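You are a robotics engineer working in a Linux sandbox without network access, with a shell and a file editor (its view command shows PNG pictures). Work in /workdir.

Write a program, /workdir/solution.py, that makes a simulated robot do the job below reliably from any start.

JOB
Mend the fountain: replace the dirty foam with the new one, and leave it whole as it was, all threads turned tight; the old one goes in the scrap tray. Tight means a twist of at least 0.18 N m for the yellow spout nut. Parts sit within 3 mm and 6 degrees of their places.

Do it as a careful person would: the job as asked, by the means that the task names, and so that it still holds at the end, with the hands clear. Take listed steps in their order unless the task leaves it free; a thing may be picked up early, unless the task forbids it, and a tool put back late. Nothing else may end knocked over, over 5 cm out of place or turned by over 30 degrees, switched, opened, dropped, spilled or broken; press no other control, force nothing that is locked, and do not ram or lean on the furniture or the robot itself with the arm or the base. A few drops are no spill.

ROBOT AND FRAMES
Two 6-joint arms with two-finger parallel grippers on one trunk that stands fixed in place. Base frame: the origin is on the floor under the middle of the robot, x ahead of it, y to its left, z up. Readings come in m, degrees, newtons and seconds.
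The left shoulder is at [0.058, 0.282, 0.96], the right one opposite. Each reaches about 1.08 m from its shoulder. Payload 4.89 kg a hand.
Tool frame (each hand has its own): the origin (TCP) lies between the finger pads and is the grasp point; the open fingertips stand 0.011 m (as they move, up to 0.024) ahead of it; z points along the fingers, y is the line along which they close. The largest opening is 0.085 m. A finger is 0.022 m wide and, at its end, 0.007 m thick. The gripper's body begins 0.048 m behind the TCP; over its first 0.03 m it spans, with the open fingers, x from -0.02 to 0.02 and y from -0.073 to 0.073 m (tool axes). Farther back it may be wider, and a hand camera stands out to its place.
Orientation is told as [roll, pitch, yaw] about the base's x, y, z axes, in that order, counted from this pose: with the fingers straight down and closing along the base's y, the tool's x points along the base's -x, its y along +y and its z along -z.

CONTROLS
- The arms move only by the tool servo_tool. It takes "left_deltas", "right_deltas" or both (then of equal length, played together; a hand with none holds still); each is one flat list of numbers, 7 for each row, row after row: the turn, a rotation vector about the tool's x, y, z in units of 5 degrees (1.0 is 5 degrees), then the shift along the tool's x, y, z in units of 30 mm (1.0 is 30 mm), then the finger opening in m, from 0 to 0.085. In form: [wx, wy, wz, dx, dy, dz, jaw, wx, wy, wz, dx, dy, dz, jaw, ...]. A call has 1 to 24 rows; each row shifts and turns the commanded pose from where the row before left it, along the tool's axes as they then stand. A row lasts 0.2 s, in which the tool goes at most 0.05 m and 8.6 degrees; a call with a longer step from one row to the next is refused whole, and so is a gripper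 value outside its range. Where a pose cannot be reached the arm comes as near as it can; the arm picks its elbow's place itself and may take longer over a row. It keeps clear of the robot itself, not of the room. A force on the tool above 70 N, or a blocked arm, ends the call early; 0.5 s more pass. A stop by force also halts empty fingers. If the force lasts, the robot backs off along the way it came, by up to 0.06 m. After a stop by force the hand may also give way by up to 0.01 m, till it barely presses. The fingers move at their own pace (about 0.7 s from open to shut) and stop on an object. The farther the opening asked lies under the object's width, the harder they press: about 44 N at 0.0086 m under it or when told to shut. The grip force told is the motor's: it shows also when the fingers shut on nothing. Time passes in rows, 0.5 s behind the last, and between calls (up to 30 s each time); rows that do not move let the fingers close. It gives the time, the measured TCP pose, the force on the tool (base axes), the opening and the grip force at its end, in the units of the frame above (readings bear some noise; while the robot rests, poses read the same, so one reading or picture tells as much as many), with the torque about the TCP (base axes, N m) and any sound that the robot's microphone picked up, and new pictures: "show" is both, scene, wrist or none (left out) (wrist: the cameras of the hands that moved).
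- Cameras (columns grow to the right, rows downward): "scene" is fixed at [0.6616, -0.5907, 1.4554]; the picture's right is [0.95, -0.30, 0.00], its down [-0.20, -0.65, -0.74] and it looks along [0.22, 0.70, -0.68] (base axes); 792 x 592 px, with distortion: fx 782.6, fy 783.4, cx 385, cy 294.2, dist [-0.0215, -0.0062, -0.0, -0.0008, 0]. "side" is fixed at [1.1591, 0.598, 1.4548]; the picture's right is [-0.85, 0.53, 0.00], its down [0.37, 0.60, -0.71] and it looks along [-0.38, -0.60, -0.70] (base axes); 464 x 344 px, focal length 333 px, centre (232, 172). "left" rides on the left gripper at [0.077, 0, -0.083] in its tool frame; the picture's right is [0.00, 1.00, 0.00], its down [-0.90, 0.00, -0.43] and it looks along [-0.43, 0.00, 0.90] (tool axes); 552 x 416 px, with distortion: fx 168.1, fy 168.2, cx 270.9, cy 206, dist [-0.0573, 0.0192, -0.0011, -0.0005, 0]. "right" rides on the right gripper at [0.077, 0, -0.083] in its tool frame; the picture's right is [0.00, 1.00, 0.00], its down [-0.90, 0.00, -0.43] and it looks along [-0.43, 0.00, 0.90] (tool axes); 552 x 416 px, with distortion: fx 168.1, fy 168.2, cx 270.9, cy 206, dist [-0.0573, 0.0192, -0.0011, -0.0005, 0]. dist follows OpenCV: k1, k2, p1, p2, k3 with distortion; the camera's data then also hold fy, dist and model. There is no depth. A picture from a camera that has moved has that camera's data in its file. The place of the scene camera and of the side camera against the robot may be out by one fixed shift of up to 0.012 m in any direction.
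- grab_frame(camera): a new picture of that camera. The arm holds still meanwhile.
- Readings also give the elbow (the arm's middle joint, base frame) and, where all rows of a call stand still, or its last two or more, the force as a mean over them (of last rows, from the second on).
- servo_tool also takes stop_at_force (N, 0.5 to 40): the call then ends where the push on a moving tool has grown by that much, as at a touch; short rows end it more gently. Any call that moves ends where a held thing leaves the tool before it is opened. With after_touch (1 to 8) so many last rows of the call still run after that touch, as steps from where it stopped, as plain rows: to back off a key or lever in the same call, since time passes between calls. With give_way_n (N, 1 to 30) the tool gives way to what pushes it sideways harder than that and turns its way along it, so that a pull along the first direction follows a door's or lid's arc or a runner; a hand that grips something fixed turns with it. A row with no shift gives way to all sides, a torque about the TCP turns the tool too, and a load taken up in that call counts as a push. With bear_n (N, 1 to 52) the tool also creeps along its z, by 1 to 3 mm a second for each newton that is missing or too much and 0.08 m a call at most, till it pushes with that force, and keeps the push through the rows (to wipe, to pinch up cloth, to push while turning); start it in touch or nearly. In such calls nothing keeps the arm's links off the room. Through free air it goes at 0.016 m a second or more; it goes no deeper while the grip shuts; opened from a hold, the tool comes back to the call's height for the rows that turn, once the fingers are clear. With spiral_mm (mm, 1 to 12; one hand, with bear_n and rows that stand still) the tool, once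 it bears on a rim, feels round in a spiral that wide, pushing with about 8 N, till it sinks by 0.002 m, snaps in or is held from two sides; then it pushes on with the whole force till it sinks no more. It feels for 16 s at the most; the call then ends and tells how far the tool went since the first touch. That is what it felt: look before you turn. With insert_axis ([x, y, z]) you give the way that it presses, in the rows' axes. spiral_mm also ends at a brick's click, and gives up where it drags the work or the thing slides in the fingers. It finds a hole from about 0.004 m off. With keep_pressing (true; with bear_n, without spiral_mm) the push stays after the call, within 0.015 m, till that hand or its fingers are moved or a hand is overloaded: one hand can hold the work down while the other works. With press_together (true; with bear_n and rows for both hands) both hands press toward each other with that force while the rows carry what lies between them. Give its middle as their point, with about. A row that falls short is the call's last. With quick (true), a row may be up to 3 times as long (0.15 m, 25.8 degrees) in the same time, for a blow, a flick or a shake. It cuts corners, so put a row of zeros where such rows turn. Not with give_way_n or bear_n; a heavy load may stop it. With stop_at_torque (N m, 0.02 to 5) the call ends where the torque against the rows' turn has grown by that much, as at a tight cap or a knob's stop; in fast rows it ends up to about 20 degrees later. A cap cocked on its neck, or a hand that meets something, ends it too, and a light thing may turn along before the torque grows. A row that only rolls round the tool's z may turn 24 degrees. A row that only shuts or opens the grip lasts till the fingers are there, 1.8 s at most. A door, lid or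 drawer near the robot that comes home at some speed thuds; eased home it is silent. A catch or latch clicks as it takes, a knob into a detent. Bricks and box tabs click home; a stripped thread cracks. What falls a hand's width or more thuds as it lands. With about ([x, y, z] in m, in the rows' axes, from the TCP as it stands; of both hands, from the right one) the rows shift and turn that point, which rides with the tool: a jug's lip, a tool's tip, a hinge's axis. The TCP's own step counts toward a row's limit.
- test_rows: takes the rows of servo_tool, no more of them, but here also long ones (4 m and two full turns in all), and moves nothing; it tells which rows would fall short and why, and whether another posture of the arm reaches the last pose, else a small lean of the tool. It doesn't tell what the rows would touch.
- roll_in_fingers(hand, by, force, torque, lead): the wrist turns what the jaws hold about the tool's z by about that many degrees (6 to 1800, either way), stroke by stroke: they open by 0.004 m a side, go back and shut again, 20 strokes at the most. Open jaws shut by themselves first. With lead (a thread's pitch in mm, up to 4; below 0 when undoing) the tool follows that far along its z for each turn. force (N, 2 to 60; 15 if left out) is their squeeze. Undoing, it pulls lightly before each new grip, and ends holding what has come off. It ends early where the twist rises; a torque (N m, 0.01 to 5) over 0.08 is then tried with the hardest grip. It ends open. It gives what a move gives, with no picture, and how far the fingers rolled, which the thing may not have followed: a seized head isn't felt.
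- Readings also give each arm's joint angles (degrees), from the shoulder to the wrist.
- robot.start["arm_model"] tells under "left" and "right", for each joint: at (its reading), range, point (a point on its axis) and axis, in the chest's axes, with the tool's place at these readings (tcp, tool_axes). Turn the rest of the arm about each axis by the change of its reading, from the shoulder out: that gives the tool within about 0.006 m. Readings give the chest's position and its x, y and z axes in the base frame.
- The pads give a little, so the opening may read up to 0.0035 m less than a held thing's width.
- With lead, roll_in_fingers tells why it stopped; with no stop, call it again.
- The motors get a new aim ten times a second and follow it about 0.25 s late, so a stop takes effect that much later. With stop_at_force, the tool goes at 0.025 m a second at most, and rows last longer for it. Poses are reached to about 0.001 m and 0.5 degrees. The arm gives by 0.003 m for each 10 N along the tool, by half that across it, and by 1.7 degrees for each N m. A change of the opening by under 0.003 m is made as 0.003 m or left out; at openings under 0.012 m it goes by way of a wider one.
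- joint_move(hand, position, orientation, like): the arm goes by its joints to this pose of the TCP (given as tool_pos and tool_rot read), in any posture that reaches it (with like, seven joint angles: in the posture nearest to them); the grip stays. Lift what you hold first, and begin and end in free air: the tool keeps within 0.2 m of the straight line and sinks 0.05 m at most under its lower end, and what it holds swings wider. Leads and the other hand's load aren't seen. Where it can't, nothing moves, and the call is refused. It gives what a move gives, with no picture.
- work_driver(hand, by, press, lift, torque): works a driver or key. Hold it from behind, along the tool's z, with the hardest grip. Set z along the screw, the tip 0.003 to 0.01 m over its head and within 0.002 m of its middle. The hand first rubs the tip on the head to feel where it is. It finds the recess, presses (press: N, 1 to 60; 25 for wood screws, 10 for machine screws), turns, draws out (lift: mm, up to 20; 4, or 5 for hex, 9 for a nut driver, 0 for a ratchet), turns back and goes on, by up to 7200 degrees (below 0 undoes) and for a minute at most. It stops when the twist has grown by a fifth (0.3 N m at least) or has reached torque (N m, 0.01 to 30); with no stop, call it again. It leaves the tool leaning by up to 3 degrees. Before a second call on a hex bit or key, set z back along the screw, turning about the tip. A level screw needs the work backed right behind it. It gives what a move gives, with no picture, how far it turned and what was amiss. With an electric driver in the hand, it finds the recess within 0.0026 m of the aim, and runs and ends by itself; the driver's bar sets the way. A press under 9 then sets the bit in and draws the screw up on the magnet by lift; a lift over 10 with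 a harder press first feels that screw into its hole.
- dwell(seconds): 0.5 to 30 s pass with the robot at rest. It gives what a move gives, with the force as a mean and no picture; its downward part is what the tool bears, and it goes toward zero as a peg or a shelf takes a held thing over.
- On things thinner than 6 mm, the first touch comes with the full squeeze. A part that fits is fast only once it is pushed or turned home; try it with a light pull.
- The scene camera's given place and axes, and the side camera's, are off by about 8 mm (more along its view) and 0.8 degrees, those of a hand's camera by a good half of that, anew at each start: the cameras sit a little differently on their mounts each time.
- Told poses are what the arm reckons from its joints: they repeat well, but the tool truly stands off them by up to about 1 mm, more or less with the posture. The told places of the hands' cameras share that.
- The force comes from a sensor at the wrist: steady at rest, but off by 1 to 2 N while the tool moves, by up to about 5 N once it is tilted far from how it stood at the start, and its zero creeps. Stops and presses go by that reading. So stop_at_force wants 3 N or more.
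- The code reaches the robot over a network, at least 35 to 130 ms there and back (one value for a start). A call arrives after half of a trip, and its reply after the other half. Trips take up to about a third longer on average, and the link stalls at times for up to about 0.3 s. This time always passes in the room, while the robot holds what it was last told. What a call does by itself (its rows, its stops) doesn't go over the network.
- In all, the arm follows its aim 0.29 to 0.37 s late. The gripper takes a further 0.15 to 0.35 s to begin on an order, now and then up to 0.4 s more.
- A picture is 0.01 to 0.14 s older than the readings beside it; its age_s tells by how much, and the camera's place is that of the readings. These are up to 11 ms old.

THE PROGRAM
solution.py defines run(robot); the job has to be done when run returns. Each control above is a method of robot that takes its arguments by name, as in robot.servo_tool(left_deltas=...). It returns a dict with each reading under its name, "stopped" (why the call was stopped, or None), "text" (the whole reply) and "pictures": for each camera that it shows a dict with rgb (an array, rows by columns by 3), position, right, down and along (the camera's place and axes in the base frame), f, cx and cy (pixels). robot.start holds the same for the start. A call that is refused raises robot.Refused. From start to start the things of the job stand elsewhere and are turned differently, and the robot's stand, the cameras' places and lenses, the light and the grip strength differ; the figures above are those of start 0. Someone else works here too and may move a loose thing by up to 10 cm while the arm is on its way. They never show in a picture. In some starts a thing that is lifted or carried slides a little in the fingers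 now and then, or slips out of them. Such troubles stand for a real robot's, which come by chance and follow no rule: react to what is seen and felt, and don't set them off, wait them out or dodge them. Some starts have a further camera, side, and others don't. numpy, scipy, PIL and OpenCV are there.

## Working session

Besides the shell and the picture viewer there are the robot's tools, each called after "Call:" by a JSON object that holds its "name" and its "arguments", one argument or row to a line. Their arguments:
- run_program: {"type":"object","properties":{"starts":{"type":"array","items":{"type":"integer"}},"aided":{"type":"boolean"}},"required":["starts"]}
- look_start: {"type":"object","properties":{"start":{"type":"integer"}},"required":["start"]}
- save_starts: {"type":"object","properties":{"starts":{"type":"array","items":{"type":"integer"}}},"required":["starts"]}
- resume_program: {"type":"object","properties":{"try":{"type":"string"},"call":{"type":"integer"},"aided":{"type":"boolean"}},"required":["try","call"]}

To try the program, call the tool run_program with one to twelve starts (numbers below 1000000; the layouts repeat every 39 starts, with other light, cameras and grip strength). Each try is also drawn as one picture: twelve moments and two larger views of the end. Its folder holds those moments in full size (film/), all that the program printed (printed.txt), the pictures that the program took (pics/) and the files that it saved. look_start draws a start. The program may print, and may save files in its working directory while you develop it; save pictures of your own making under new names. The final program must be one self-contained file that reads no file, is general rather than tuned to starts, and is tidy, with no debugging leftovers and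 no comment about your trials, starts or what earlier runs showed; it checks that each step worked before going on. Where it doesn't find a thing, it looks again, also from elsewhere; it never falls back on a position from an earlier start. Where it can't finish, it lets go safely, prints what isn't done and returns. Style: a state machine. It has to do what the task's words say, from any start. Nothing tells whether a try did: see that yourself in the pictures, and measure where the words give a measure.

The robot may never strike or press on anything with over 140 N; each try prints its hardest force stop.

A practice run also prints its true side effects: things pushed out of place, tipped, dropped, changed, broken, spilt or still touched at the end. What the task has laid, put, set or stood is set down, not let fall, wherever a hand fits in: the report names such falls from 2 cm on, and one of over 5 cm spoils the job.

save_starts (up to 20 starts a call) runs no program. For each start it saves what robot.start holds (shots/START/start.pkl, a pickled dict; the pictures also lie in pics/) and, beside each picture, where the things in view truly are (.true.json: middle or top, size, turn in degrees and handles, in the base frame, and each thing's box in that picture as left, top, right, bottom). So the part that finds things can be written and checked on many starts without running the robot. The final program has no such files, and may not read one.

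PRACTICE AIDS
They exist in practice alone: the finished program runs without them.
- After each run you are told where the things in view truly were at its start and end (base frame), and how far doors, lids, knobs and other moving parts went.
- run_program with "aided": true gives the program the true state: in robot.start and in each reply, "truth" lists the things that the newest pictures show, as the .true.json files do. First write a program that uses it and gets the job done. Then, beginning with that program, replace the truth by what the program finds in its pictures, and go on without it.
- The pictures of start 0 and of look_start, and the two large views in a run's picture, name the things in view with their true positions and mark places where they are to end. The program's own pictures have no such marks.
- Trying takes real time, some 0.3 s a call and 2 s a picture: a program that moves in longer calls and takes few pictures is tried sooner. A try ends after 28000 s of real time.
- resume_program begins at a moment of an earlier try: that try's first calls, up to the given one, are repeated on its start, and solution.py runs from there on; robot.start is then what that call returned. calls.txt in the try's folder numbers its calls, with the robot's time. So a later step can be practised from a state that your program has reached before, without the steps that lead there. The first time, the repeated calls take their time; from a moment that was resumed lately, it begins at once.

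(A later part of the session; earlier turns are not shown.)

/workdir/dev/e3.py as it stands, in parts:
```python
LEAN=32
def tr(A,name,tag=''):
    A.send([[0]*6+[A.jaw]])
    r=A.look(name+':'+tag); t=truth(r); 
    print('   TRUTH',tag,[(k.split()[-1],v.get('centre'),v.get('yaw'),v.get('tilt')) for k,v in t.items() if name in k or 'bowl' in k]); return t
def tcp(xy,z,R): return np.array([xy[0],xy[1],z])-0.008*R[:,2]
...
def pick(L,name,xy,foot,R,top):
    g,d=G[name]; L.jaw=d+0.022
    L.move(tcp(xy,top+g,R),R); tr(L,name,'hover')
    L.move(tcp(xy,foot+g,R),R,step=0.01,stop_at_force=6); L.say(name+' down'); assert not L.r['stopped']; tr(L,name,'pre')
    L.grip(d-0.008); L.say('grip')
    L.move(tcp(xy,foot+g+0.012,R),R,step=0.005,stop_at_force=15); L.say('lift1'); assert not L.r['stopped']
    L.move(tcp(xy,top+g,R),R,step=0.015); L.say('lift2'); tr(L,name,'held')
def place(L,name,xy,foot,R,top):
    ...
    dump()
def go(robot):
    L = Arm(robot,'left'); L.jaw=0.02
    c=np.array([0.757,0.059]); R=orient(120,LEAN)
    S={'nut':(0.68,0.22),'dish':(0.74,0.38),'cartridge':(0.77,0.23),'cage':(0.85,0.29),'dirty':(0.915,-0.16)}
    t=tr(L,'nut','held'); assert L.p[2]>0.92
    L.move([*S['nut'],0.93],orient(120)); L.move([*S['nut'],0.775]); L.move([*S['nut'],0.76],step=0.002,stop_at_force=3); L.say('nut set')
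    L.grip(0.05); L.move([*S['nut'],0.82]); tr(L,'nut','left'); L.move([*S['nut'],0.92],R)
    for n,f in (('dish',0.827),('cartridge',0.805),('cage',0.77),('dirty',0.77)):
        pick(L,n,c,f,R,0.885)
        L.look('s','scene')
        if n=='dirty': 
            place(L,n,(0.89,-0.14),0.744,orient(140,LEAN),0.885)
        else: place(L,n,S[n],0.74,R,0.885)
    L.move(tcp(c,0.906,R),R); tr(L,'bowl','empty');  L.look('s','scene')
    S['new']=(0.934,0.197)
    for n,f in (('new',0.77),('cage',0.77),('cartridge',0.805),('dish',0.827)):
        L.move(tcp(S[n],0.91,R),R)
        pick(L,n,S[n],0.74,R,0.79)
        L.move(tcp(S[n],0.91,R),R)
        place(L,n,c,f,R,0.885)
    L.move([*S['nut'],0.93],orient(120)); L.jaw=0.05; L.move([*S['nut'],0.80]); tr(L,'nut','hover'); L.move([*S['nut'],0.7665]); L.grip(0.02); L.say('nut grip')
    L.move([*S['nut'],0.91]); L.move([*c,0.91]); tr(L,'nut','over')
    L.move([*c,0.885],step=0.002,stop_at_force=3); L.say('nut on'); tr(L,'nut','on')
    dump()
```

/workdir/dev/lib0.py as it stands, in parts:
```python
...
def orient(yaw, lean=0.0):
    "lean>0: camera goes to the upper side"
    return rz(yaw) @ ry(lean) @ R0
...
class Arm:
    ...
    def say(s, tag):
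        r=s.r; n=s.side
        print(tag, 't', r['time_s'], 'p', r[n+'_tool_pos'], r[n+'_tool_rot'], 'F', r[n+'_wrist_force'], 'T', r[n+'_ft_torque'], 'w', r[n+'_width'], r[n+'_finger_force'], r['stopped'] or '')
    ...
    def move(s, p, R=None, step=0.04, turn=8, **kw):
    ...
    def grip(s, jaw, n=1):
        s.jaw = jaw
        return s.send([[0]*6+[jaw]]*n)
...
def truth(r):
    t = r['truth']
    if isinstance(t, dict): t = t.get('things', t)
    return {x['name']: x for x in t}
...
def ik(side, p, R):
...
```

View /workdir/tmp/a.png

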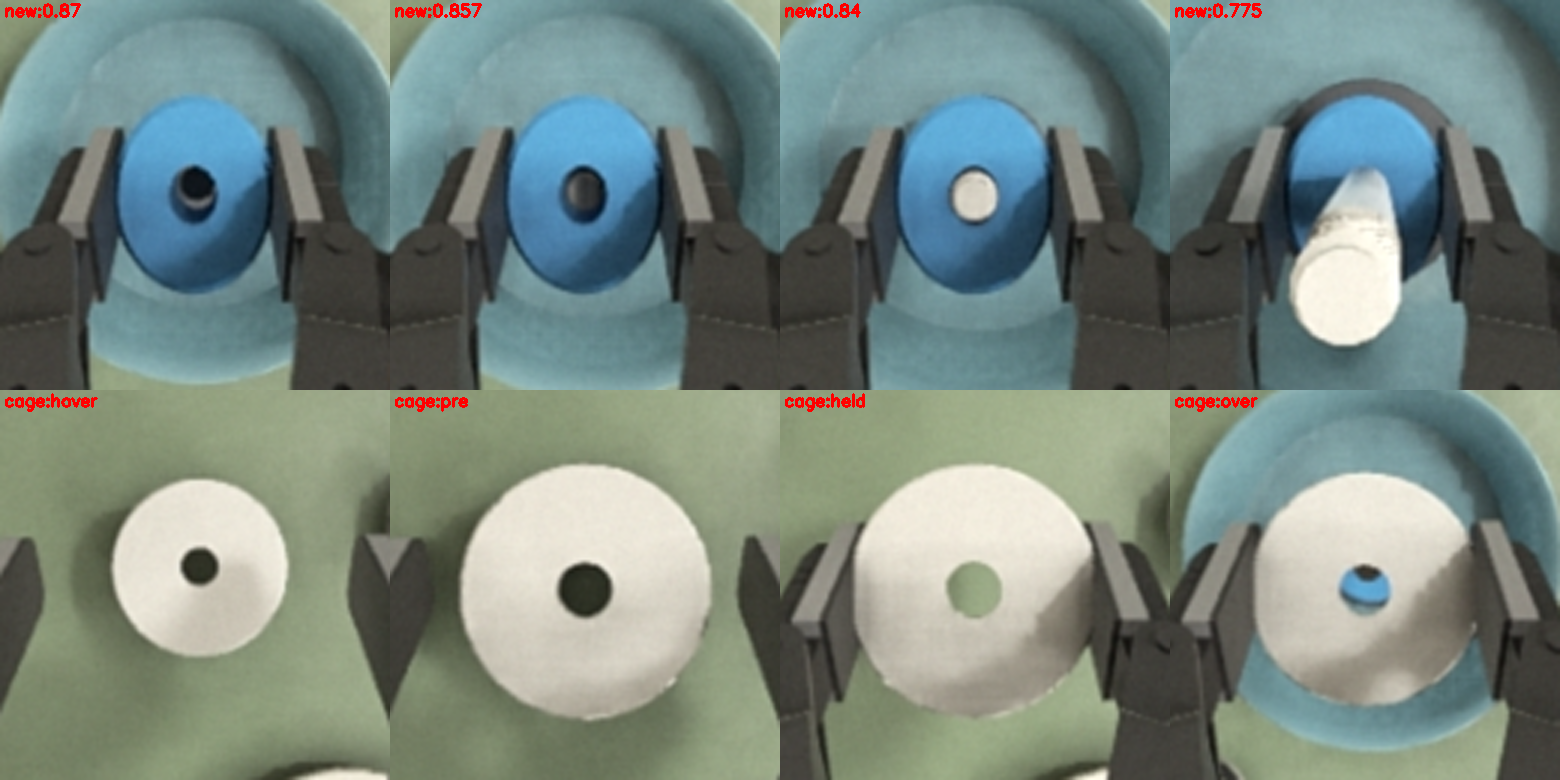

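View /workdir/tmp/b.png

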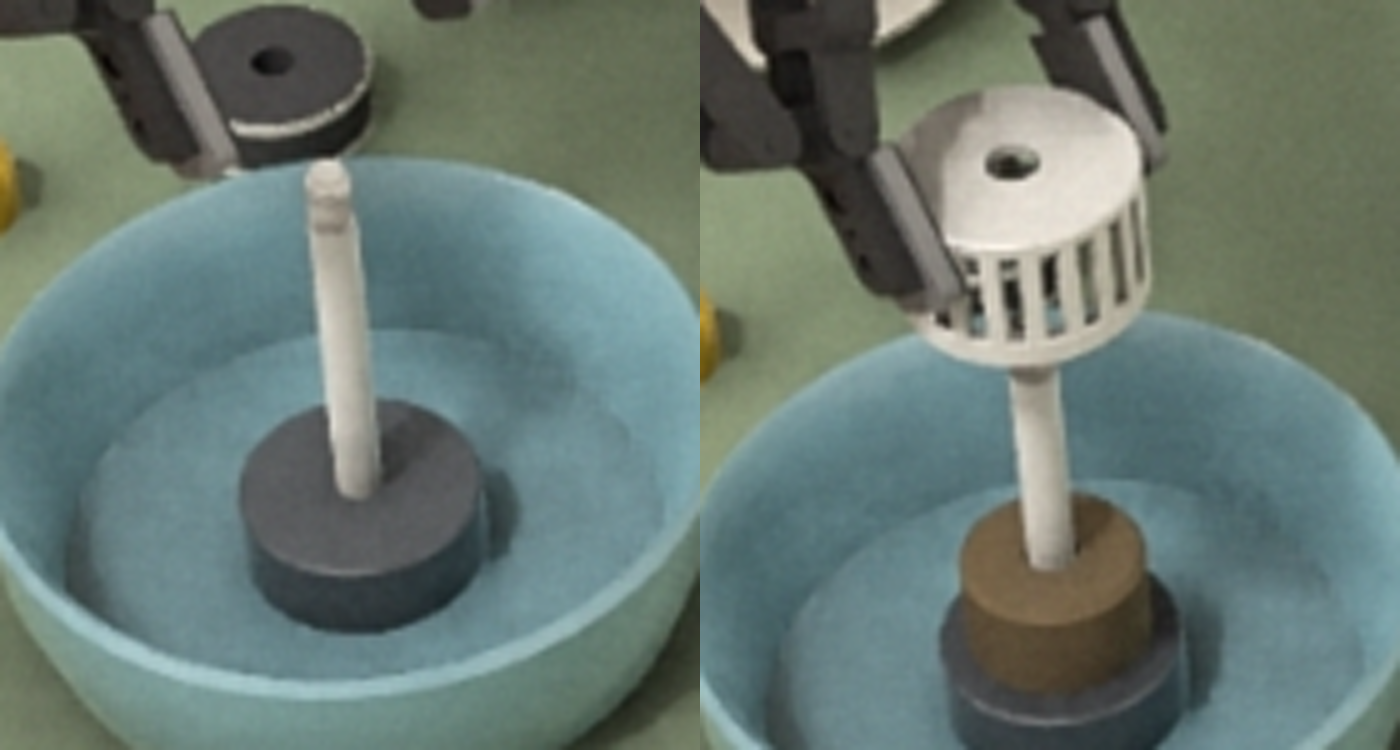

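```bash
cd /workdir; tail -2 runs/007_start0/calls.txt; cat >> dev/lib0.py <<'E'
class Arm2(Arm):
    def __init__(s, robot, side):
        super().__init__(robot, side); s.cp, s.cR = s.p.copy(), s.R.copy()
    def rows(s, p, R, step, turn):
        mp, mR = s.p, s.R; s.p, s.R = s.cp, s.cR
        out = super().rows(p, R, step, turn); s.p, s.R = mp, mR
        return out
    def send(s, rows, **kw):
        p0 = s.cp.copy()
        r = super().send(rows, **kw)
        for w in rows:
            s.cp = s.cp + s.cR @ np.array(w[3:6])*0.03; s.cR = s.cR @ Rot.from_rotvec(np.radians(np.array(w[:3])*5)).as_matrix()
        if r['stopped'] or 'bear_n' in kw:
            if r['stopped'] and 'measured one' in r['stopped'] or 'spiral_mm' in kw: s.cp, s.cR = s.p.copy(), s.R.copy()
            else:
                s.cp[2] = s.p[2]
                if 'stop_at_torque' in kw and r['stopped']: s.cR = s.R.copy()
        return r
E
python3 - <<'E'
s=open('dev/e3.py').read()
s=s[:s.index('def go(robot):')]
s+='''
def extra(r): print('    ',[l for l in r['text'].splitlines() if not l.startswith(('left_','right_','chest','time_s'))])
def go(robot):
    L = Arm2(robot,'left'); L.jaw=0.047
    c=np.array([0.757,0.059]); R=orient(120,LEAN)
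    tr(L,'cage','caught')
    r=L.send([[0]*6+[L.jaw]]*3,bear_n=5,spiral_mm=3,insert_axis=[float(v) for v in L.R.T@[0,0,-1]]); L.say('spiral'); extra(r); tr(L,'cage','sp')
    L.move([*L.cp[:2],0.80],step=0.005,stop_at_force=5); L.say('seat'); tr(L,'cage','seat')
    L.grip(0.077); L.move(tcp(c,0.91,R),R,step=0.02); tr(L,'cage','done')
    S={'nut':(0.68,0.219),'dish':(0.74,0.379),'cartridge':(0.771,0.23)}
    for n,f in (('cartridge',0.805),('dish',0.827)):
        L.move(tcp(S[n],0.91,R),R)
        pick(L,n,S[n],0.74,R,0.79)
        L.move(tcp(S[n],0.92,R),R)
        if n=='dish': L.move(tcp(c+[-0.05,0.087],0.925,R),R); tr(L,n,'way')
        place(L,n,c,f,R,0.895)
    L.move([*S['nut'],0.93],orient(120)); L.jaw=0.05; L.move([*S['nut'],0.80]); tr(L,'nut','hover'); L.move([*S['nut'],0.7665]);tr(L,'nut','pre'); L.grip(0.02); L.say('nut grip')
    L.move([*S['nut'],0.92]); L.move([*c,0.92]); tr(L,'nut','over')
    L.move([*c,0.885],step=0.002,stop_at_force=3); L.say('nut on'); tr(L,'nut','on')
    for k in range(10):
        r=L.send([[0,0,4.5,0,0,0,L.jaw]]*12,bear_n=3,stop_at_torque=0.1); L.say('turn'); extra(r); tr(L,'nut','t')
        if r['stopped']: break
        if k==0:
            z=L.cp[2]; L.move([*L.cp[:2],z+0.004],step=0.002,stop_at_force=4); L.say('pull'); L.move([*L.cp[:2],z])
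        L.jaw=0.044; L.send([[0]*6+[L.jaw]]+[[0,0,-4.5,0,0,0,L.jaw]]*12); L.say('back'); L.grip(0.02)
    L.jaw=0.044; L.grip(0.044); L.move([*c,L.p[2]],orient(0)); L.grip(0.02)
    for k in range(14):
        r=L.send([[0,0,0.6,0,0,0,L.jaw]]+[[0]*6+[L.jaw]]*2); L.say('tight')
        if k%3==2: tr(L,'nut','tight')
        if abs(L.t[2])>0.4: break
    L.grip(0.05); L.move([*c,0.95]); tr(L,'nut','end')
'''
open('dev/e5.py','w').write(s)
E
cat dev/lib0.py dev/e5.py > solution.py
```

```text
300 396.5 s grab_frame
301 399.7 s servo_tool
```

Call:
{"name": "resume_program", "arguments": {
  "try": "runs/007_start0",
  "call": 301,
  "aided": true
}}

```text
start 0: the program ran to its end; ended at 441 s after 29 calls; force stops 0; side effects: fountain carbon is still touched; picture: runs/008_start0/film.png
truly, at the start (base frame, m): dog fountain bowl middle [0.757, 0.059, 0.806], turned -96.0 degrees; new foam middle [0.934, 0.197, 0.754], turned 178.0 degrees; white strainer cage middle [0.757, 0.059, 0.787], turned -96.0 degrees; cream drinking dish middle [0.757, 0.059, 0.842], turned -96.0 degrees; yellow spout nut middle [0.757, 0.059, 0.872], turned -96.0 degrees; dirty foam middle [0.757, 0.059, 0.784], turned -96.0 degrees; scrap tray top [0.915, -0.16, 0.744], turned -90.0 degrees
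truly, at the end (base frame, m): dog fountain bowl middle [0.756, 0.06, 0.806], turned -95.0 degrees; new foam middle [0.757, 0.06, 0.784], turned -179.0 degrees; white strainer cage middle [0.756, 0.061, 0.787], turned -95.0 degrees; black carbon cartridge middle [0.757, 0.058, 0.881], turned -95.0 degrees; cream drinking dish middle [0.74, 0.379, 0.755], turned -95.0 degrees; yellow spout nut middle [0.68, 0.219, 0.755], turned 156.0 degrees; dirty foam middle [0.888, -0.132, 0.758], turned -78.0 degrees; scrap tray top [0.911, -0.153, 0.744], turned -92.0 degrees; scrap tray middle [0.911, -0.153, 0.75], turned -92.0 degrees; leaflet middle [1.161, 0.204, 0.873], turned -85.0 degrees
   TRUTH caught [('bowl', [0.757, 0.059, 0.806], -95.0, 0), ('cage', [0.757, 0.059, 0.788], -95.0, 0)]
spiral t 412.9 p [0.7549, 0.0641, 0.8039] [0.0, 32.1, 119.9] F [1.3, -0.5, 0.2] T [0.09, 0.14, 0.0] w 0.0534 25.8 stopped in row 3 (left hand): it sank and bears again, or is held from two sides; the commanded pose is now the measured one
     ["left joints allow a turn about the tool's z of: [310.0, -40.0]", 'the left tool went since the first touch: [-0.0003, 0.0017, -0.0001]', 'stopped in row 3 (left hand): it sank and bears again, or is held from two sides; the commanded pose is now the measured one']
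   TRUTH sp [('bowl', [0.756, 0.06, 0.806], -95.0, 0), ('cage', [0.756, 0.061, 0.788], -95.0, 0)]
seat t 415.2 p [0.7546, 0.0638, 0.8039] [0.1, 32.1, 119.9] F [0.9, -0.5, 0.1] T [0.05, 0.13, 0.0] w 0.0534 25.9 stopped in row 1 (left hand): the force on the tool changed by as much as was asked; the commanded pose now lies on the row's line, as far along as the tool got
   TRUTH seat [('bowl', [0.756, 0.06, 0.806], -95.0, 0), ('cage', [0.756, 0.061, 0.788], -95.0, 0)]
   TRUTH done [('bowl', [0.756, 0.06, 0.806], -95.0, 0), ('cage', [0.756, 0.061, 0.787], -95.0, 0)]
   TRUTH hover [('bowl', [0.756, 0.06, 0.806], -95.0, 0), ('cartridge', [0.771, 0.23, 0.751], -95.0, 0)]
cartridge down t 427.8 p [0.7692, 0.2333, 0.7675] [0.1, 32.2, 119.9] F [1.2, -0.2, 0.0] T [0.03, 0.19, -0.02] w 0.0737 0.0 
   TRUTH pre [('bowl', [0.756, 0.06, 0.806], -95.0, 0), ('cartridge', [0.771, 0.23, 0.751], -95.0, 0)]
grip t 430.5 p [0.7691, 0.2333, 0.7677] [0.1, 32.2, 119.9] F [1.3, -0.4, 0.5] T [0.05, 0.22, -0.01] w 0.0495 26.3 
lift1 t 431.8 p [0.7688, 0.2331, 0.7799] [0.1, 32.2, 119.9] F [1.2, 0.0, -1.3] T [-0.06, 0.15, -0.02] w 0.0495 26.4 
lift2 t 433.2 p [0.7688, 0.233, 0.8171] [0.1, 32.2, 119.9] F [0.7, -0.3, -1.3] T [-0.02, 0.1, 0.03] w 0.0495 26.4 
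   TRUTH held [('bowl', [0.756, 0.06, 0.806], -95.0, 0), ('cartridge', [0.771, 0.23, 0.801], -95.0, 0)]
   TRUTH over [('bowl', [0.756, 0.06, 0.806], -95.0, 0), ('cartridge', [0.757, 0.058, 0.906], -95.0, 0)]
cartridge set, expected [0.7549 0.0627 0.8328] t 440.9 p [0.7553, 0.0616, 0.8979] [0.0, 31.9, 119.8] F [1.1, -0.4, -1.1] T [-0.01, 0.16, 0.0] w 0.0495 25.9 stopped in row 7 (left hand): the force on the tool changed by as much as was asked; the commanded pose now lies on the row's line, as far along as the tool got
EXC AssertionError()
```

```bash
cd /workdir; cut -c1-230 runs/008_start0/printed.txt | sed -e 's/stopped in row.*/STOP/' -e "s/('bowl', \[0.757, 0.059, 0.806\], -95.0, 0)//" | grep -v -E "^(lift|grip|back)" | head -52
```

```text
   TRUTH caught [, ('cage', [0.757, 0.059, 0.788], -95.0, 0)]
spiral t 412.9 p [0.7549, 0.0641, 0.8039] [0.0, 32.1, 119.9] F [1.3, -0.5, 0.2] T [0.09, 0.14, 0.0] w 0.0534 25.8 STOP
     ["left joints allow a turn about the tool's z of: [310.0, -40.0]", 'the left tool went since the first touch: [-0.0003, 0.0017, -0.0001]', 'STOP
   TRUTH sp [('bowl', [0.756, 0.06, 0.806], -95.0, 0), ('cage', [0.756, 0.061, 0.788], -95.0, 0)]
seat t 415.2 p [0.7546, 0.0638, 0.8039] [0.1, 32.1, 119.9] F [0.9, -0.5, 0.1] T [0.05, 0.13, 0.0] w 0.0534 25.9 STOP
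   TRUTH seat [('bowl', [0.756, 0.06, 0.806], -95.0, 0), ('cage', [0.756, 0.061, 0.788], -95.0, 0)]
   TRUTH done [('bowl', [0.756, 0.06, 0.806], -95.0, 0), ('cage', [0.756, 0.061, 0.787], -95.0, 0)]
   TRUTH hover [('bowl', [0.756, 0.06, 0.806], -95.0, 0), ('cartridge', [0.771, 0.23, 0.751], -95.0, 0)]
cartridge down t 427.8 p [0.7692, 0.2333, 0.7675] [0.1, 32.2, 119.9] F [1.2, -0.2, 0.0] T [0.03, 0.19, -0.02] w 0.0737 0.0 
   TRUTH pre [('bowl', [0.756, 0.06, 0.806], -95.0, 0), ('cartridge', [0.771, 0.23, 0.751], -95.0, 0)]
   TRUTH held [('bowl', [0.756, 0.06, 0.806], -95.0, 0), ('cartridge', [0.771, 0.23, 0.801], -95.0, 0)]
   TRUTH over [('bowl', [0.756, 0.06, 0.806], -95.0, 0), ('cartridge', [0.757, 0.058, 0.906], -95.0, 0)]
cartridge set, expected [0.7549 0.0627 0.8328] t 440.9 p [0.7553, 0.0616, 0.8979] [0.0, 31.9, 119.8] F [1.1, -0.4, -1.1] T [-0.01, 0.16, 0.0] w 0.0495 25.9 STOP
EXC AssertionError()
```

```bash
cd /workdir; python3 - <<'E'
s=open('dev/e3.py').read()
s=s[:s.index('def go(robot):')]
s+='''
def extra(r): print('    ',[l for l in r['text'].splitlines() if not l.startswith(('left_','right_','chest','time_s','left joints'))])
def go(robot):
    L = Arm2(robot,'left'); L.jaw=0.02
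    c=np.array([0.757,0.059])
    L.move([*c,0.915],orient(125)); tr(L,'nut','over')
    L.move([*c,0.885],step=0.002,stop_at_force=3); L.say('nut on'); tr(L,'nut','on')
    for k in range(10):
        r=L.send([[0,0,4.5,0,0,0,L.jaw]]*13,bear_n=3,stop_at_torque=0.1); L.say('turn'); extra(r); 
        if k in (0,1) or r['stopped']: tr(L,'nut','t')
        if r['stopped']: break
        if k==0:
            z=L.cp[2]; L.move([*L.cp[:2],z+0.004],step=0.002,stop_at_force=4); L.say('pull'); L.move([*L.cp[:2],z])
        L.jaw=0.044; L.send([[0]*6+[L.jaw]]+[[0,0,-4.5,0,0,0,L.jaw]]*13); L.say('back'); L.grip(0.02)
    L.jaw=0.044; L.grip(0.044); L.move([*c,L.p[2]],orient(0)); L.grip(0.02)
    for k in range(20):
        r=L.send([[0,0,1.0,0,0,0,L.jaw]]+[[0]*6+[L.jaw]]*2); L.say('tight')
        if k%4==3: tr(L,'nut','tight'); extra(r)
        if abs(L.t[2])>0.8: break
    L.grip(0.05); L.move([*c,0.95]); tr(L,'nut','end')
'''
open('dev/e6.py','w').write(s)
E
cat dev/lib0.py dev/e6.py > solution.py
```

```text
(no output)
```

Call:
{"name": "resume_program", "arguments": {
  "try": "runs/004_start0",
  "call": 94,
  "aided": true
}}

```text
start 0: the program ran to its end; ended at 257 s after 67 calls; force stops 0; side effects: none; picture: runs/009_start0/film.png
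truly, at the start (base frame, m): dog fountain bowl middle [0.757, 0.059, 0.806], turned -96.0 degrees; new foam middle [0.934, 0.197, 0.754], turned 178.0 degrees; white strainer cage middle [0.757, 0.059, 0.787], turned -96.0 degrees; cream drinking dish middle [0.757, 0.059, 0.842], turned -96.0 degrees; yellow spout nut middle [0.757, 0.059, 0.872], turned -96.0 degrees; dirty foam middle [0.757, 0.059, 0.784], turned -96.0 degrees; scrap tray top [0.915, -0.16, 0.744], turned -90.0 degrees
truly, at the end (base frame, m): dog fountain bowl middle [0.757, 0.059, 0.806], turned -96.0 degrees; new foam middle [0.934, 0.197, 0.754], turned 178.0 degrees; white strainer cage middle [0.757, 0.06, 0.787], turned -98.0 degrees; black carbon cartridge middle [0.757, 0.06, 0.816], turned -98.0 degrees; cream drinking dish middle [0.757, 0.06, 0.842], turned -99.0 degrees; yellow spout nut middle [0.757, 0.059, 0.875], turned 21.0 degrees; dirty foam middle [0.757, 0.059, 0.784], turned -96.0 degrees; scrap tray top [0.915, -0.16, 0.744], turned -90.0 degrees; scrap tray middle [0.915, -0.16, 0.75], turned -90.0 degrees; leaflet middle [1.161, 0.204, 0.873], turned -85.0 degrees
308 38.5 
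   TRUTH tight [('bowl', [0.757, 0.059, 0.806], -96.0, 0), ('nut', [0.757, 0.059, 0.875], 102.0, 0)]
     []
tight t 228.5 p [0.7572, 0.0586, 0.8802] [0.0, -0.1, -23.7] F [0.6, -0.1, 0.0] T [-0.02, 0.09, 0.03] w 0.0308 38.7 
tight t 229.8 p [0.7572, 0.0586, 0.8801] [0.0, -0.1, -29.0] F [0.8, 0.0, 0.5] T [-0.01, 0.1, 0.03] w 0.0308 38.8 
tight t 231.2 p [0.7572, 0.0586, 0.8801] [-0.1, -0.1, -33.9] F [0.6, 0.2, 0.5] T [-0.08, 0.09, 0.03] w 0.0308 38.5 
tight t 232.6 p [0.7572, 0.0586, 0.8801] [-0.1, -0.1, -38.6] F [0.0, -0.6, 0.5] T [-0.02, 0.07, 0.09] w 0.0308 39.1 
   TRUTH tight [('bowl', [0.757, 0.059, 0.806], -96.0, 0), ('nut', [0.757, 0.059, 0.875], 82.0, 0)]
     []
tight t 235.0 p [0.7572, 0.0586, 0.8801] [-0.1, -0.2, -43.6] F [0.2, -0.3, 0.8] T [-0.02, 0.08, 0.08] w 0.0308 38.6 
tight t 236.4 p [0.7572, 0.0586, 0.8801] [-0.1, -0.2, -48.9] F [0.1, -2.5, 0.3] T [-0.11, 0.06, 0.08] w 0.0308 38.4 
tight t 237.7 p [0.7572, 0.0586, 0.8801] [-0.2, -0.3, -53.8] F [-0.1, -2.4, 0.4] T [-0.13, 0.05, 0.06] w 0.0308 38.6 
tight t 239.1 p [0.7571, 0.0586, 0.88] [-0.1, -0.3, -59.0] F [0.0, -3.3, 0.4] T [0.0, 0.1, 0.05] w 0.0308 39.0 
   TRUTH tight [('bowl', [0.757, 0.059, 0.806], -96.0, 0), ('nut', [0.757, 0.059, 0.875], 61.0, 0)]
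     []
tight t 241.6 p [0.7571, 0.0586, 0.88] [-0.1, -0.3, -63.7] F [-0.2, -3.8, 0.5] T [0.04, 0.09, 0.04] w 0.0308 38.6 
tight t 242.9 p [0.7571, 0.0586, 0.88] [-0.2, -0.3, -68.7] F [0.0, -3.9, 0.4] T [0.01, 0.15, 0.09] w 0.0308 38.9 
tight t 244.3 p [0.7571, 0.0586, 0.88] [-0.2, -0.3, -73.8] F [-0.1, -3.7, 1.0] T [0.01, 0.08, 0.16] w 0.0308 38.8 
tight t 245.7 p [0.7571, 0.0586, 0.88] [-0.1, -0.2, -78.9] F [-0.2, -3.3, 0.2] T [-0.23, 0.14, 0.13] w 0.0308 39.1 
   TRUTH tight [('bowl', [0.757, 0.059, 0.806], -96.0, 0), ('nut', [0.757, 0.059, 0.875], 41.0, 0)]
     []
tight t 248.1 p [0.7571, 0.0586, 0.88] [-0.2, -0.2, -83.6] F [-0.2, -3.3, 0.1] T [0.0, 0.11, 0.11] w 0.0308 38.5 
tight t 249.5 p [0.757, 0.0586, 0.8799] [-0.2, -0.3, -88.8] F [-0.6, -2.9, 0.6] T [-0.08, 0.1, 0.1] w 0.0308 38.4 
tight t 250.8 p [0.757, 0.0586, 0.8799] [-0.2, -0.2, -93.9] F [-0.5, -3.2, 0.4] T [-0.19, 0.14, 0.07] w 0.0308 38.6 
tight t 252.2 p [0.7569, 0.0586, 0.8799] [-0.1, -0.2, -98.9] F [-0.5, -2.9, 0.4] T [-0.18, 0.11, 0.03] w 0.0308 38.2 
   TRUTH tight [('bowl', [0.757, 0.059, 0.806], -96.0, 0), ('nut', [0.757, 0.059, 0.875], 21.0, 0)]
     []
   TRUTH end [('bowl', [0.757, 0.059, 0.806], -96.0, 0), ('nut', [0.757, 0.059, 0.875], 21.0, 0)]
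```

```bash
cd /workdir; cut -c1-230 runs/009_start0/printed.txt | sed -e 's/stopped in row.*/STOP/' -e "s/('bowl', \[0.757, 0.059, 0.806\], -95.0, 0)//" | grep -v -E "^(lift|grip|back|     \[\])" | head -28
```

```text
   TRUTH over [, ('nut', [0.758, 0.058, 0.906], 160.0, 0)]
nut on t 157.0 p [0.7574, 0.0589, 0.8951] [0.1, 0.5, 125.3] F [0.1, 0.1, 0.7] T [0.04, 0.08, 0.02] w 0.0296 35.2 STOP
   TRUTH on [, ('nut', [0.758, 0.058, 0.886], 160.0, 0)]
turn t 161.9 p [0.7563, 0.0586, 0.889] [0.0, -0.3, -167.1] F [-2.0, 0.9, 1.4] T [0.49, 0.21, 0.02] w 0.0296 35.8 
   TRUTH t [, ('nut', [0.757, 0.059, 0.88], -132.0, 0)]
pull t 164.5 p [0.7564, 0.0586, 0.889] [-0.1, -0.3, -167.0] F [0.2, -0.2, -1.4] T [0.06, 0.08, 0.0] w 0.0296 35.2 STOP
turn t 175.7 p [0.7574, 0.0589, 0.8876] [0.2, 0.1, -167.0] F [-0.6, 0.6, 2.0] T [-0.18, -0.17, 0.03] w 0.03 39.4 
   TRUTH t [, ('nut', [0.757, 0.059, 0.879], -62.0, 0)]
turn t 186.5 p [0.7573, 0.0588, 0.8855] [-0.1, -0.1, -167.0] F [0.5, 0.3, 2.0] T [-0.01, 0.01, 0.03] w 0.0304 41.2 
turn t 197.3 p [0.7571, 0.0589, 0.8832] [0.0, -0.1, -167.3] F [0.1, -0.2, 3.4] T [-0.03, 0.03, 0.05] w 0.0304 40.7 
turn t 206.6 p [0.757, 0.0587, 0.8807] [0.0, -0.2, -167.0] F [0.7, 0.4, 3.2] T [-0.02, 0.11, 0.04] w 0.0308 39.8 
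turn t 213.2 p [0.757, 0.0583, 0.88] [0.3, 0.0, 103.8] F [1.7, -0.7, -0.1] T [0.01, 0.15, -0.15] w 0.0308 39.6 STOP
     ['STOP
   TRUTH t [('bowl', [0.757, 0.059, 0.806], -96.0, 0), ('nut', [0.757, 0.059, 0.875], 121.0, 0)]
tight t 221.9 p [0.7573, 0.0587, 0.8802] [0.0, 0.0, -3.9] F [0.1, -0.3, 0.4] T [-0.05, 0.01, 0.03] w 0.0308 38.8 
tight t 223.3 p [0.7572, 0.0587, 0.8802] [0.0, 0.0, -8.9] F [0.6, 0.3, 0.6] T [-0.07, 0.09, 0.02] w 0.0308 38.9 
tight t 224.7 p [0.7572, 0.0587, 0.8802] [0.0, -0.1, -13.9] F [0.8, 0.1, 0.4] T [-0.05, 0.1, 0.03] w 0.0308 38.5 
tight t 226.0 p [0.7572, 0.0586, 0.8802] [0.0, -0.1, -18.8] F [0.6, -0.1, 0.1] T [-0.02, 0.09, 0.06] w 0.0308 38.5 
   TRUTH tight [('bowl', [0.757, 0.059, 0.806], -96.0, 0), ('nut', [0.757, 0.059, 0.875], 102.0, 0)]
tight t 228.5 p [0.7572, 0.0586, 0.8802] [0.0, -0.1, -23.7] F [0.6, -0.1, 0.0] T [-0.02, 0.09, 0.03] w 0.0308 38.7 
tight t 229.8 p [0.7572, 0.0586, 0.8801] [0.0, -0.1, -29.0] F [0.8, 0.0, 0.5] T [-0.01, 0.1, 0.03] w 0.0308 38.8 
tight t 231.2 p [0.7572, 0.0586, 0.8801] [-0.1, -0.1, -33.9] F [0.6, 0.2, 0.5] T [-0.08, 0.09, 0.03] w 0.0308 38.5 
tight t 232.6 p [0.7572, 0.0586, 0.8801] [-0.1, -0.1, -38.6] F [0.0, -0.6, 0.5] T [-0.02, 0.07, 0.09] w 0.0308 39.1 
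   TRUTH tight [('bowl', [0.757, 0.059, 0.806], -96.0, 0), ('nut', [0.757, 0.059, 0.875], 82.0, 0)]
tight t 235.0 p [0.7572, 0.0586, 0.8801] [-0.1, -0.2, -43.6] F [0.2, -0.3, 0.8] T [-0.02, 0.08, 0.08] w 0.0308 38.6 
tight t 236.4 p [0.7572, 0.0586, 0.8801] [-0.1, -0.2, -48.9] F [0.1, -2.5, 0.3] T [-0.11, 0.06, 0.08] w 0.0308 38.4 
tight t 237.7 p [0.7572, 0.0586, 0.8801] [-0.2, -0.3, -53.8] F [-0.1, -2.4, 0.4] T [-0.13, 0.05, 0.06] w 0.0308 38.6 
tight t 239.1 p [0.7571, 0.0586, 0.88] [-0.1, -0.3, -59.0] F [0.0, -3.3, 0.4] T [0.0, 0.1, 0.05] w 0.0308 39.0 
```

```bash
cd /workdir; python3 - <<'E'
s=open('dev/e3.py').read()
s=s[:s.index('def go(robot):')]
s+='''
def go(robot):
    T=truth(robot.start); c=np.array(T['yellow spout nut']['centre'][:2])
    side=min(('left','right'),key=lambda s: ik(s,[*c,0.92],orient(0))[0]); sg=1 if side=='left' else -1
    L = Arm2(robot,side); O=Arm2(robot,'right' if side=='left' else 'left')
    O.move([0.45,-0.5*sg,1.05])
    L.move([c[0]-0.12,c[1],1.02],orient(0)); tr(L,'nut','far')
    R=orient(120*sg,LEAN); L.move(tcp(c,0.93,R),R); tr(L,'nut','v1')
    for y in (120,0,-120):
        L.move([*c,0.92],orient(y*sg)); t=tr(L,'nut','v%d'%y)
    c=np.array(t['yellow spout nut']['centre'][:2])
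    L.jaw=0.045; L.move([*c,0.92],orient(0)); L.move([*c,0.8835],step=0.01); tr(L,'nut','pre'); L.grip(0.02); tr(L,'nut','grip')
    def st(d):
        r=L.send([[0,0,d/5,0,0,0,L.jaw]]); return '%.1f:%.2f'%(r[side+'_tool_rot'][2],L.t[2])
    print([st(-5) for k in range(10)]); tr(L,'nut','loose')
    for j in range(5):
        print([st(5) for k in range(5)], L.f, L.r['stopped']); tr(L,'nut','t'); print([l for l in L.r['text'].splitlines() if 'sound' in l or 'heard' in l])
        if abs(L.t[2])>0.9: break
    L.grip(0.05); L.move([*c,0.95]); tr(L,'nut','end')
'''
open('dev/e7.py','w').write(s)
E
cat dev/lib0.py dev/e7.py > solution.py
```

```text
(no output)
```

Call:
{"name": "run_program", "arguments": {
  "starts": [3,4,9],
  "aided": true
}}

```text
start 3: the program ran to its end; ended at 74 s after 74 calls; force stops 0; side effects: none; picture: runs/010_start3/film.png
truly, at the start (base frame, m): dog fountain bowl middle [0.842, -0.029, 0.806], turned -118.0 degrees; new foam middle [0.8, -0.242, 0.754], turned -8.0 degrees; white strainer cage middle [0.842, -0.029, 0.787], turned -118.0 degrees; black carbon cartridge middle [0.842, -0.029, 0.816], turned -118.0 degrees; cream drinking dish middle [0.842, -0.029, 0.842], turned -118.0 degrees; yellow spout nut middle [0.842, -0.029, 0.872], turned -118.0 degrees; dirty foam middle [0.842, -0.029, 0.784], turned -118.0 degrees; scrap tray top [0.915, -0.26, 0.744], turned -90.0 degrees
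truly, at the end (base frame, m): dog fountain bowl middle [0.841, -0.028, 0.806], turned -121.0 degrees; new foam middle [0.8, -0.242, 0.754], turned -8.0 degrees; white strainer cage middle [0.841, -0.028, 0.787], turned -122.0 degrees; black carbon cartridge middle [0.841, -0.028, 0.816], turned -122.0 degrees; cream drinking dish middle [0.841, -0.028, 0.842], turned -123.0 degrees; yellow spout nut middle [0.841, -0.028, 0.872], turned -142.0 degrees; dirty foam middle [0.841, -0.028, 0.784], turned -121.0 degrees; scrap tray top [0.915, -0.26, 0.744], turned -90.0 degrees; leaflet middle [1.119, -0.053, 0.873], turned -94.0 degrees; scrap tray middle [0.915, -0.26, 0.75], turned -90.0 degrees
   TRUTH far [('bowl', [0.842, -0.029, 0.806], -118.0, 0), ('nut', [0.842, -0.029, 0.872], -118.0, 0)]
   TRUTH v1 [('bowl', [0.842, -0.029, 0.806], -118.0, 0), ('nut', [0.842, -0.029, 0.872], -118.0, 0)]
   TRUTH v120 [('bowl', [0.842, -0.029, 0.806], -118.0, 0), ('nut', [0.842, -0.029, 0.872], -118.0, 0)]
   TRUTH v0 [('bowl', [0.842, -0.029, 0.806], -118.0, 0), ('nut', [0.842, -0.029, 0.872], -118.0, 0)]
   TRUTH v-120 [('bowl', [0.842, -0.029, 0.806], -118.0, 0), ('nut', [0.842, -0.029, 0.872], -118.0, 0)]
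   TRUTH pre [('bowl', [0.842, -0.029, 0.806], -118.0, 0), ('nut', [0.842, -0.029, 0.872], -118.0, 0)]
   TRUTH grip [('bowl', [0.842, -0.029, 0.806], -118.0, 0), ('nut', [0.842, -0.029, 0.872], -118.0, 0)]
['4.4:-0.08', '9.6:-0.09', '14.7:-0.06', '19.7:-0.06', '24.4:-0.03', '29.7:-0.02', '34.5:-0.02', '39.8:-0.02', '44.8:-0.04', '49.7:-0.02']
   TRUTH loose [('bowl', [0.842, -0.029, 0.806], -118.0, 0), ('nut', [0.842, -0.029, 0.872], -68.0, 0)]
['44.8:0.04', '39.9:0.03', '34.9:0.03', '29.8:0.05', '25.0:0.04'] [ 0.1 -0.5  0.6] None
   TRUTH t [('bowl', [0.842, -0.029, 0.806], -118.0, 0), ('nut', [0.842, -0.029, 0.872], -93.0, 0)]
[]
['19.8:0.04', '14.8:0.06', '10.0:0.11', '4.8:0.11', '0.0:0.14'] [ 0.4 -0.7  0.6] None
   TRUTH t [('bowl', [0.842, -0.029, 0.806], -118.0, 0), ('nut', [0.842, -0.029, 0.872], -115.0, 0)]
[]
['-5.0:0.18', '-9.7:0.25', '-14.7:0.28', '-19.4:0.38', '-24.7:0.36'] [-2.5 -3.4  1.9] None
   TRUTH t [('bowl', [0.842, -0.029, 0.806], -119.0, 0), ('nut', [0.842, -0.029, 0.872], -132.0, 0)]
[]
['-29.4:0.50', '-33.9:0.63', '-39.4:0.44', '-44.5:0.42', '-49.6:0.33'] [0.  0.1 0.9] None
   TRUTH t [('bowl', [0.841, -0.028, 0.806], -120.0, 0), ('nut', [0.841, -0.028, 0.872], -140.0, 0)]
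[]
['-54.6:0.25', '-59.8:0.16', '-65.0:0.04', '-69.3:0.48', '-74.5:0.52'] [-2.5 -0.9  0.2] None
   TRUTH t [('bowl', [0.841, -0.028, 0.806], -121.0, 0), ('nut', [0.841, -0.028, 0.872], -142.0, 0)]
[]
   TRUTH end [('bowl', [0.841, -0.028, 0.806], -121.0, 0), ('nut', [0.841, -0.028, 0.872], -142.0, 0)]

start 4: the program ran to its end; ended at 75 s after 74 calls; force stops 0; side effects: none; picture: runs/010_start4/film.png
truly, at the start (base frame, m): dog fountain bowl middle [0.909, 0.203, 0.806], turned -64.0 degrees; new foam middle [0.725, 0.013, 0.754], turned -140.0 degrees; white strainer cage middle [0.909, 0.203, 0.787], turned -64.0 degrees; black carbon cartridge middle [0.909, 0.203, 0.816], turned -64.0 degrees; cream drinking dish middle [0.909, 0.203, 0.842], turned -64.0 degrees; yellow spout nut middle [0.909, 0.203, 0.872], turned -64.0 degrees; dirty foam middle [0.909, 0.203, 0.784], turned -64.0 degrees; scrap tray top [0.965, -0.11, 0.744], turned -90.0 degrees
truly, at the end (base frame, m): dog fountain bowl middle [0.91, 0.202, 0.806], turned -69.0 degrees; new foam middle [0.725, 0.013, 0.754], turned -140.0 degrees; white strainer cage middle [0.91, 0.202, 0.787], turned -69.0 degrees; black carbon cartridge middle [0.91, 0.202, 0.816], turned -70.0 degrees; cream drinking dish middle [0.91, 0.202, 0.842], turned -71.0 degrees; yellow spout nut middle [0.91, 0.202, 0.872], turned -90.0 degrees; dirty foam middle [0.91, 0.202, 0.784], turned -69.0 degrees; scrap tray top [0.965, -0.11, 0.744], turned -90.0 degrees; leaflet middle [1.193, 0.188, 0.873], turned -82.0 degrees; scrap tray middle [0.965, -0.11, 0.75], turned -90.0 degrees
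   TRUTH far [('bowl', [0.909, 0.203, 0.806], -64.0, 0), ('nut', [0.909, 0.203, 0.872], -64.0, 0)]
   TRUTH v1 [('bowl', [0.909, 0.203, 0.806], -64.0, 0), ('nut', [0.909, 0.203, 0.872], -64.0, 0)]
   TRUTH v120 [('bowl', [0.909, 0.203, 0.806], -64.0, 0), ('nut', [0.909, 0.203, 0.872], -64.0, 0)]
   TRUTH v0 [('bowl', [0.909, 0.203, 0.806], -64.0, 0), ('nut', [0.909, 0.203, 0.872], -64.0, 0)]
   TRUTH v-120 [('bowl', [0.909, 0.203, 0.806], -64.0, 0), ('nut', [0.909, 0.203, 0.872], -64.0, 0)]
   TRUTH pre [('bowl', [0.909, 0.203, 0.806], -64.0, 0), ('nut', [0.909, 0.203, 0.872], -64.0, 0)]
   TRUTH grip [('bowl', [0.909, 0.203, 0.806], -64.0, 0), ('nut', [0.909, 0.203, 0.872], -64.0, 0)]
['4.8:-0.07', '9.7:-0.03', '14.8:-0.04', '20.0:0.00', '24.9:-0.02', '29.7:-0.01', '34.9:-0.02', '39.7:-0.01', '44.8:-0.04', '50.0:-0.04']
   TRUTH loose [('bowl', [0.909, 0.203, 0.806], -64.0, 0), ('nut', [0.909, 0.203, 0.872], -14.0, 0)]
['45.2:0.04', '40.3:0.03', '35.1:0.02', '30.0:0.03', '24.8:0.01'] [ 0.2 -0.7  0.2] None
   TRUTH t [('bowl', [0.909, 0.203, 0.806], -64.0, 0), ('nut', [0.909, 0.203, 0.872], -39.0, 0)]
[]
['20.0:0.03', '15.0:0.05', '10.0:0.08', '5.2:0.12', '0.5:0.19'] [-0.1 -0.5 -0.1] None
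   TRUTH t [('bowl', [0.909, 0.203, 0.806], -64.0, 0), ('nut', [0.909, 0.203, 0.872], -64.0, 0)]
[]
['-4.7:0.26', '-9.5:0.28', '-14.0:0.45', '-19.5:0.44', '-24.6:0.33'] [-2.2  0.8 -0.4] None
   TRUTH t [('bowl', [0.909, 0.203, 0.806], -64.0, 0), ('nut', [0.909, 0.203, 0.872], -78.0, 0)]
[]
['-29.6:0.24', '-34.7:0.20', '-39.9:0.09', '-44.2:0.40', '-49.1:0.55'] [ 0.6 -0.3  0.2] None
   TRUTH t [('bowl', [0.91, 0.202, 0.806], -66.0, 0), ('nut', [0.91, 0.202, 0.872], -84.0, 0)]
[]
['-53.8:0.60', '-59.1:0.51', '-64.2:0.46', '-69.4:0.38', '-74.6:0.32'] [2.6 1.5 0.1] None
   TRUTH t [('bowl', [0.91, 0.202, 0.806], -69.0, 0), ('nut', [0.91, 0.202, 0.872], -90.0, 0)]
[]
   TRUTH end [('bowl', [0.91, 0.202, 0.806], -69.0, 0), ('nut', [0.91, 0.202, 0.872], -90.0, 0)]

start 9: the program ran to its end; ended at 81 s after 74 calls; force stops 0; side effects: none; picture: runs/010_start9/film.png
truly, at the start (base frame, m): dog fountain bowl middle [0.895, 0.11, 0.806], turned -131.0 degrees; new foam middle [0.751, -0.088, 0.754], turned -64.0 degrees; white strainer cage middle [0.895, 0.11, 0.787], turned -131.0 degrees; black carbon cartridge middle [0.895, 0.11, 0.816], turned -131.0 degrees; cream drinking dish middle [0.895, 0.11, 0.842], turned -131.0 degrees; yellow spout nut middle [0.895, 0.11, 0.872], turned -131.0 degrees; dirty foam middle [0.895, 0.11, 0.784], turned -131.0 degrees; scrap tray top [0.965, -0.21, 0.744], turned -90.0 degrees
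truly, at the end (base frame, m): dog fountain bowl middle [0.896, 0.11, 0.806], turned -147.0 degrees; new foam middle [0.751, -0.088, 0.754], turned -64.0 degrees; white strainer cage middle [0.896, 0.11, 0.787], turned -148.0 degrees; black carbon cartridge middle [0.896, 0.11, 0.816], turned -149.0 degrees; cream drinking dish middle [0.896, 0.11, 0.842], turned -150.0 degrees; yellow spout nut middle [0.896, 0.11, 0.872], turned -171.0 degrees; dirty foam middle [0.896, 0.11, 0.784], turned -147.0 degrees; scrap tray top [0.965, -0.21, 0.744], turned -90.0 degrees; leaflet middle [1.154, 0.098, 0.873], turned -90.0 degrees; scrap tray middle [0.965, -0.21, 0.75], turned -90.0 degrees
   TRUTH far [('bowl', [0.895, 0.11, 0.806], -131.0, 0), ('nut', [0.895, 0.11, 0.872], -131.0, 0)]
   TRUTH v1 [('bowl', [0.895, 0.11, 0.806], -131.0, 0), ('nut', [0.895, 0.11, 0.872], -131.0, 0)]
   TRUTH v120 [('bowl', [0.895, 0.11, 0.806], -131.0, 0), ('nut', [0.895, 0.11, 0.872], -131.0, 0)]
   TRUTH v0 [('bowl', [0.895, 0.11, 0.806], -131.0, 0), ('nut', [0.895, 0.11, 0.872], -131.0, 0)]
   TRUTH v-120 [('bowl', [0.895, 0.11, 0.806], -131.0, 0), ('nut', [0.895, 0.11, 0.872], -131.0, 0)]
   TRUTH pre [('bowl', [0.895, 0.11, 0.806], -131.0, 0), ('nut', [0.895, 0.11, 0.872], -131.0, 0)]
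   TRUTH grip [('bowl', [0.895, 0.11, 0.806], -131.0, 0), ('nut', [0.895, 0.11, 0.872], -131.0, 0)]
['4.4:-0.13', '9.6:-0.11', '14.6:-0.06', '19.6:-0.05', '24.8:-0.03', '29.8:-0.02', '34.6:-0.03', '39.7:-0.03', '44.7:-0.03', '49.9:-0.02']
   TRUTH loose [('bowl', [0.895, 0.11, 0.806], -131.0, 0), ('nut', [0.895, 0.11, 0.872], -81.0, 0)]
['44.8:0.03', '39.8:0.02', '34.8:0.02', '30.0:0.03', '24.8:0.03'] [-0.2  0.4  0.5] None
   TRUTH t [('bowl', [0.895, 0.11, 0.806], -131.0, 0), ('nut', [0.895, 0.11, 0.872], -106.0, 0)]
[]
['19.8:0.04', '15.1:0.05', '10.0:0.10', '5.0:0.14', '0.1:0.22'] [-0.3  0.3  0.6] None
   TRUTH t [('bowl', [0.895, 0.11, 0.806], -131.0, 0), ('nut', [0.895, 0.11, 0.872], -131.0, 0)]
[]
['-4.7:0.28', '-9.5:0.34', '-14.3:0.43', '-19.4:0.41', '-24.5:0.29'] [-0.3 -0.3  0.6] None
   TRUTH t [('bowl', [0.895, 0.11, 0.806], -131.0, 0), ('nut', [0.895, 0.11, 0.872], -146.0, 0)]
[]
['-29.7:0.18', '-34.8:0.11', '-39.1:0.51', '-44.1:0.64', '-49.2:0.64'] [1.2 0.6 0.5] None
   TRUTH t [('bowl', [0.895, 0.11, 0.806], -133.0, 0), ('nut', [0.895, 0.11, 0.872], -155.0, 0)]
[]
['-54.2:0.62', '-59.3:0.55', '-64.9:0.19', '-69.7:0.11', '-74.8:0.09'] [-1.2  1.6 -2.9] None
   TRUTH t [('bowl', [0.896, 0.11, 0.806], -147.0, 0), ('nut', [0.896, 0.11, 0.872], -171.0, 0)]
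[]
   TRUTH end [('bowl', [0.896, 0.11, 0.806], -147.0, 0), ('nut', [0.896, 0.11, 0.872], -171.0, 0)]
```

```bash
cd /workdir; ls -la --time-style=full-iso runs/01*/{solution.py,log.pkl}
```

```text
-rw-r--r-- 1 agent agent 9673886 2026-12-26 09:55:01.379573105 +0000 runs/010_start3/log.pkl
-rw-r--r-- 1 agent agent    6550 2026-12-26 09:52:40.090624683 +0000 runs/010_start3/solution.py
-rw-r--r-- 1 agent agent 9671641 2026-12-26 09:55:08.651572778 +0000 runs/010_start4/log.pkl
-rw-r--r-- 1 agent agent    6550 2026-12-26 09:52:40.943699778 +0000 runs/010_start4/solution.py
-rw-r--r-- 1 agent agent 9673761 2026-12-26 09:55:10.403572699 +0000 runs/010_start9/log.pkl
-rw-r--r-- 1 agent agent    6550 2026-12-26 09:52:37.122634714 +0000 runs/010_start9/solution.py
```

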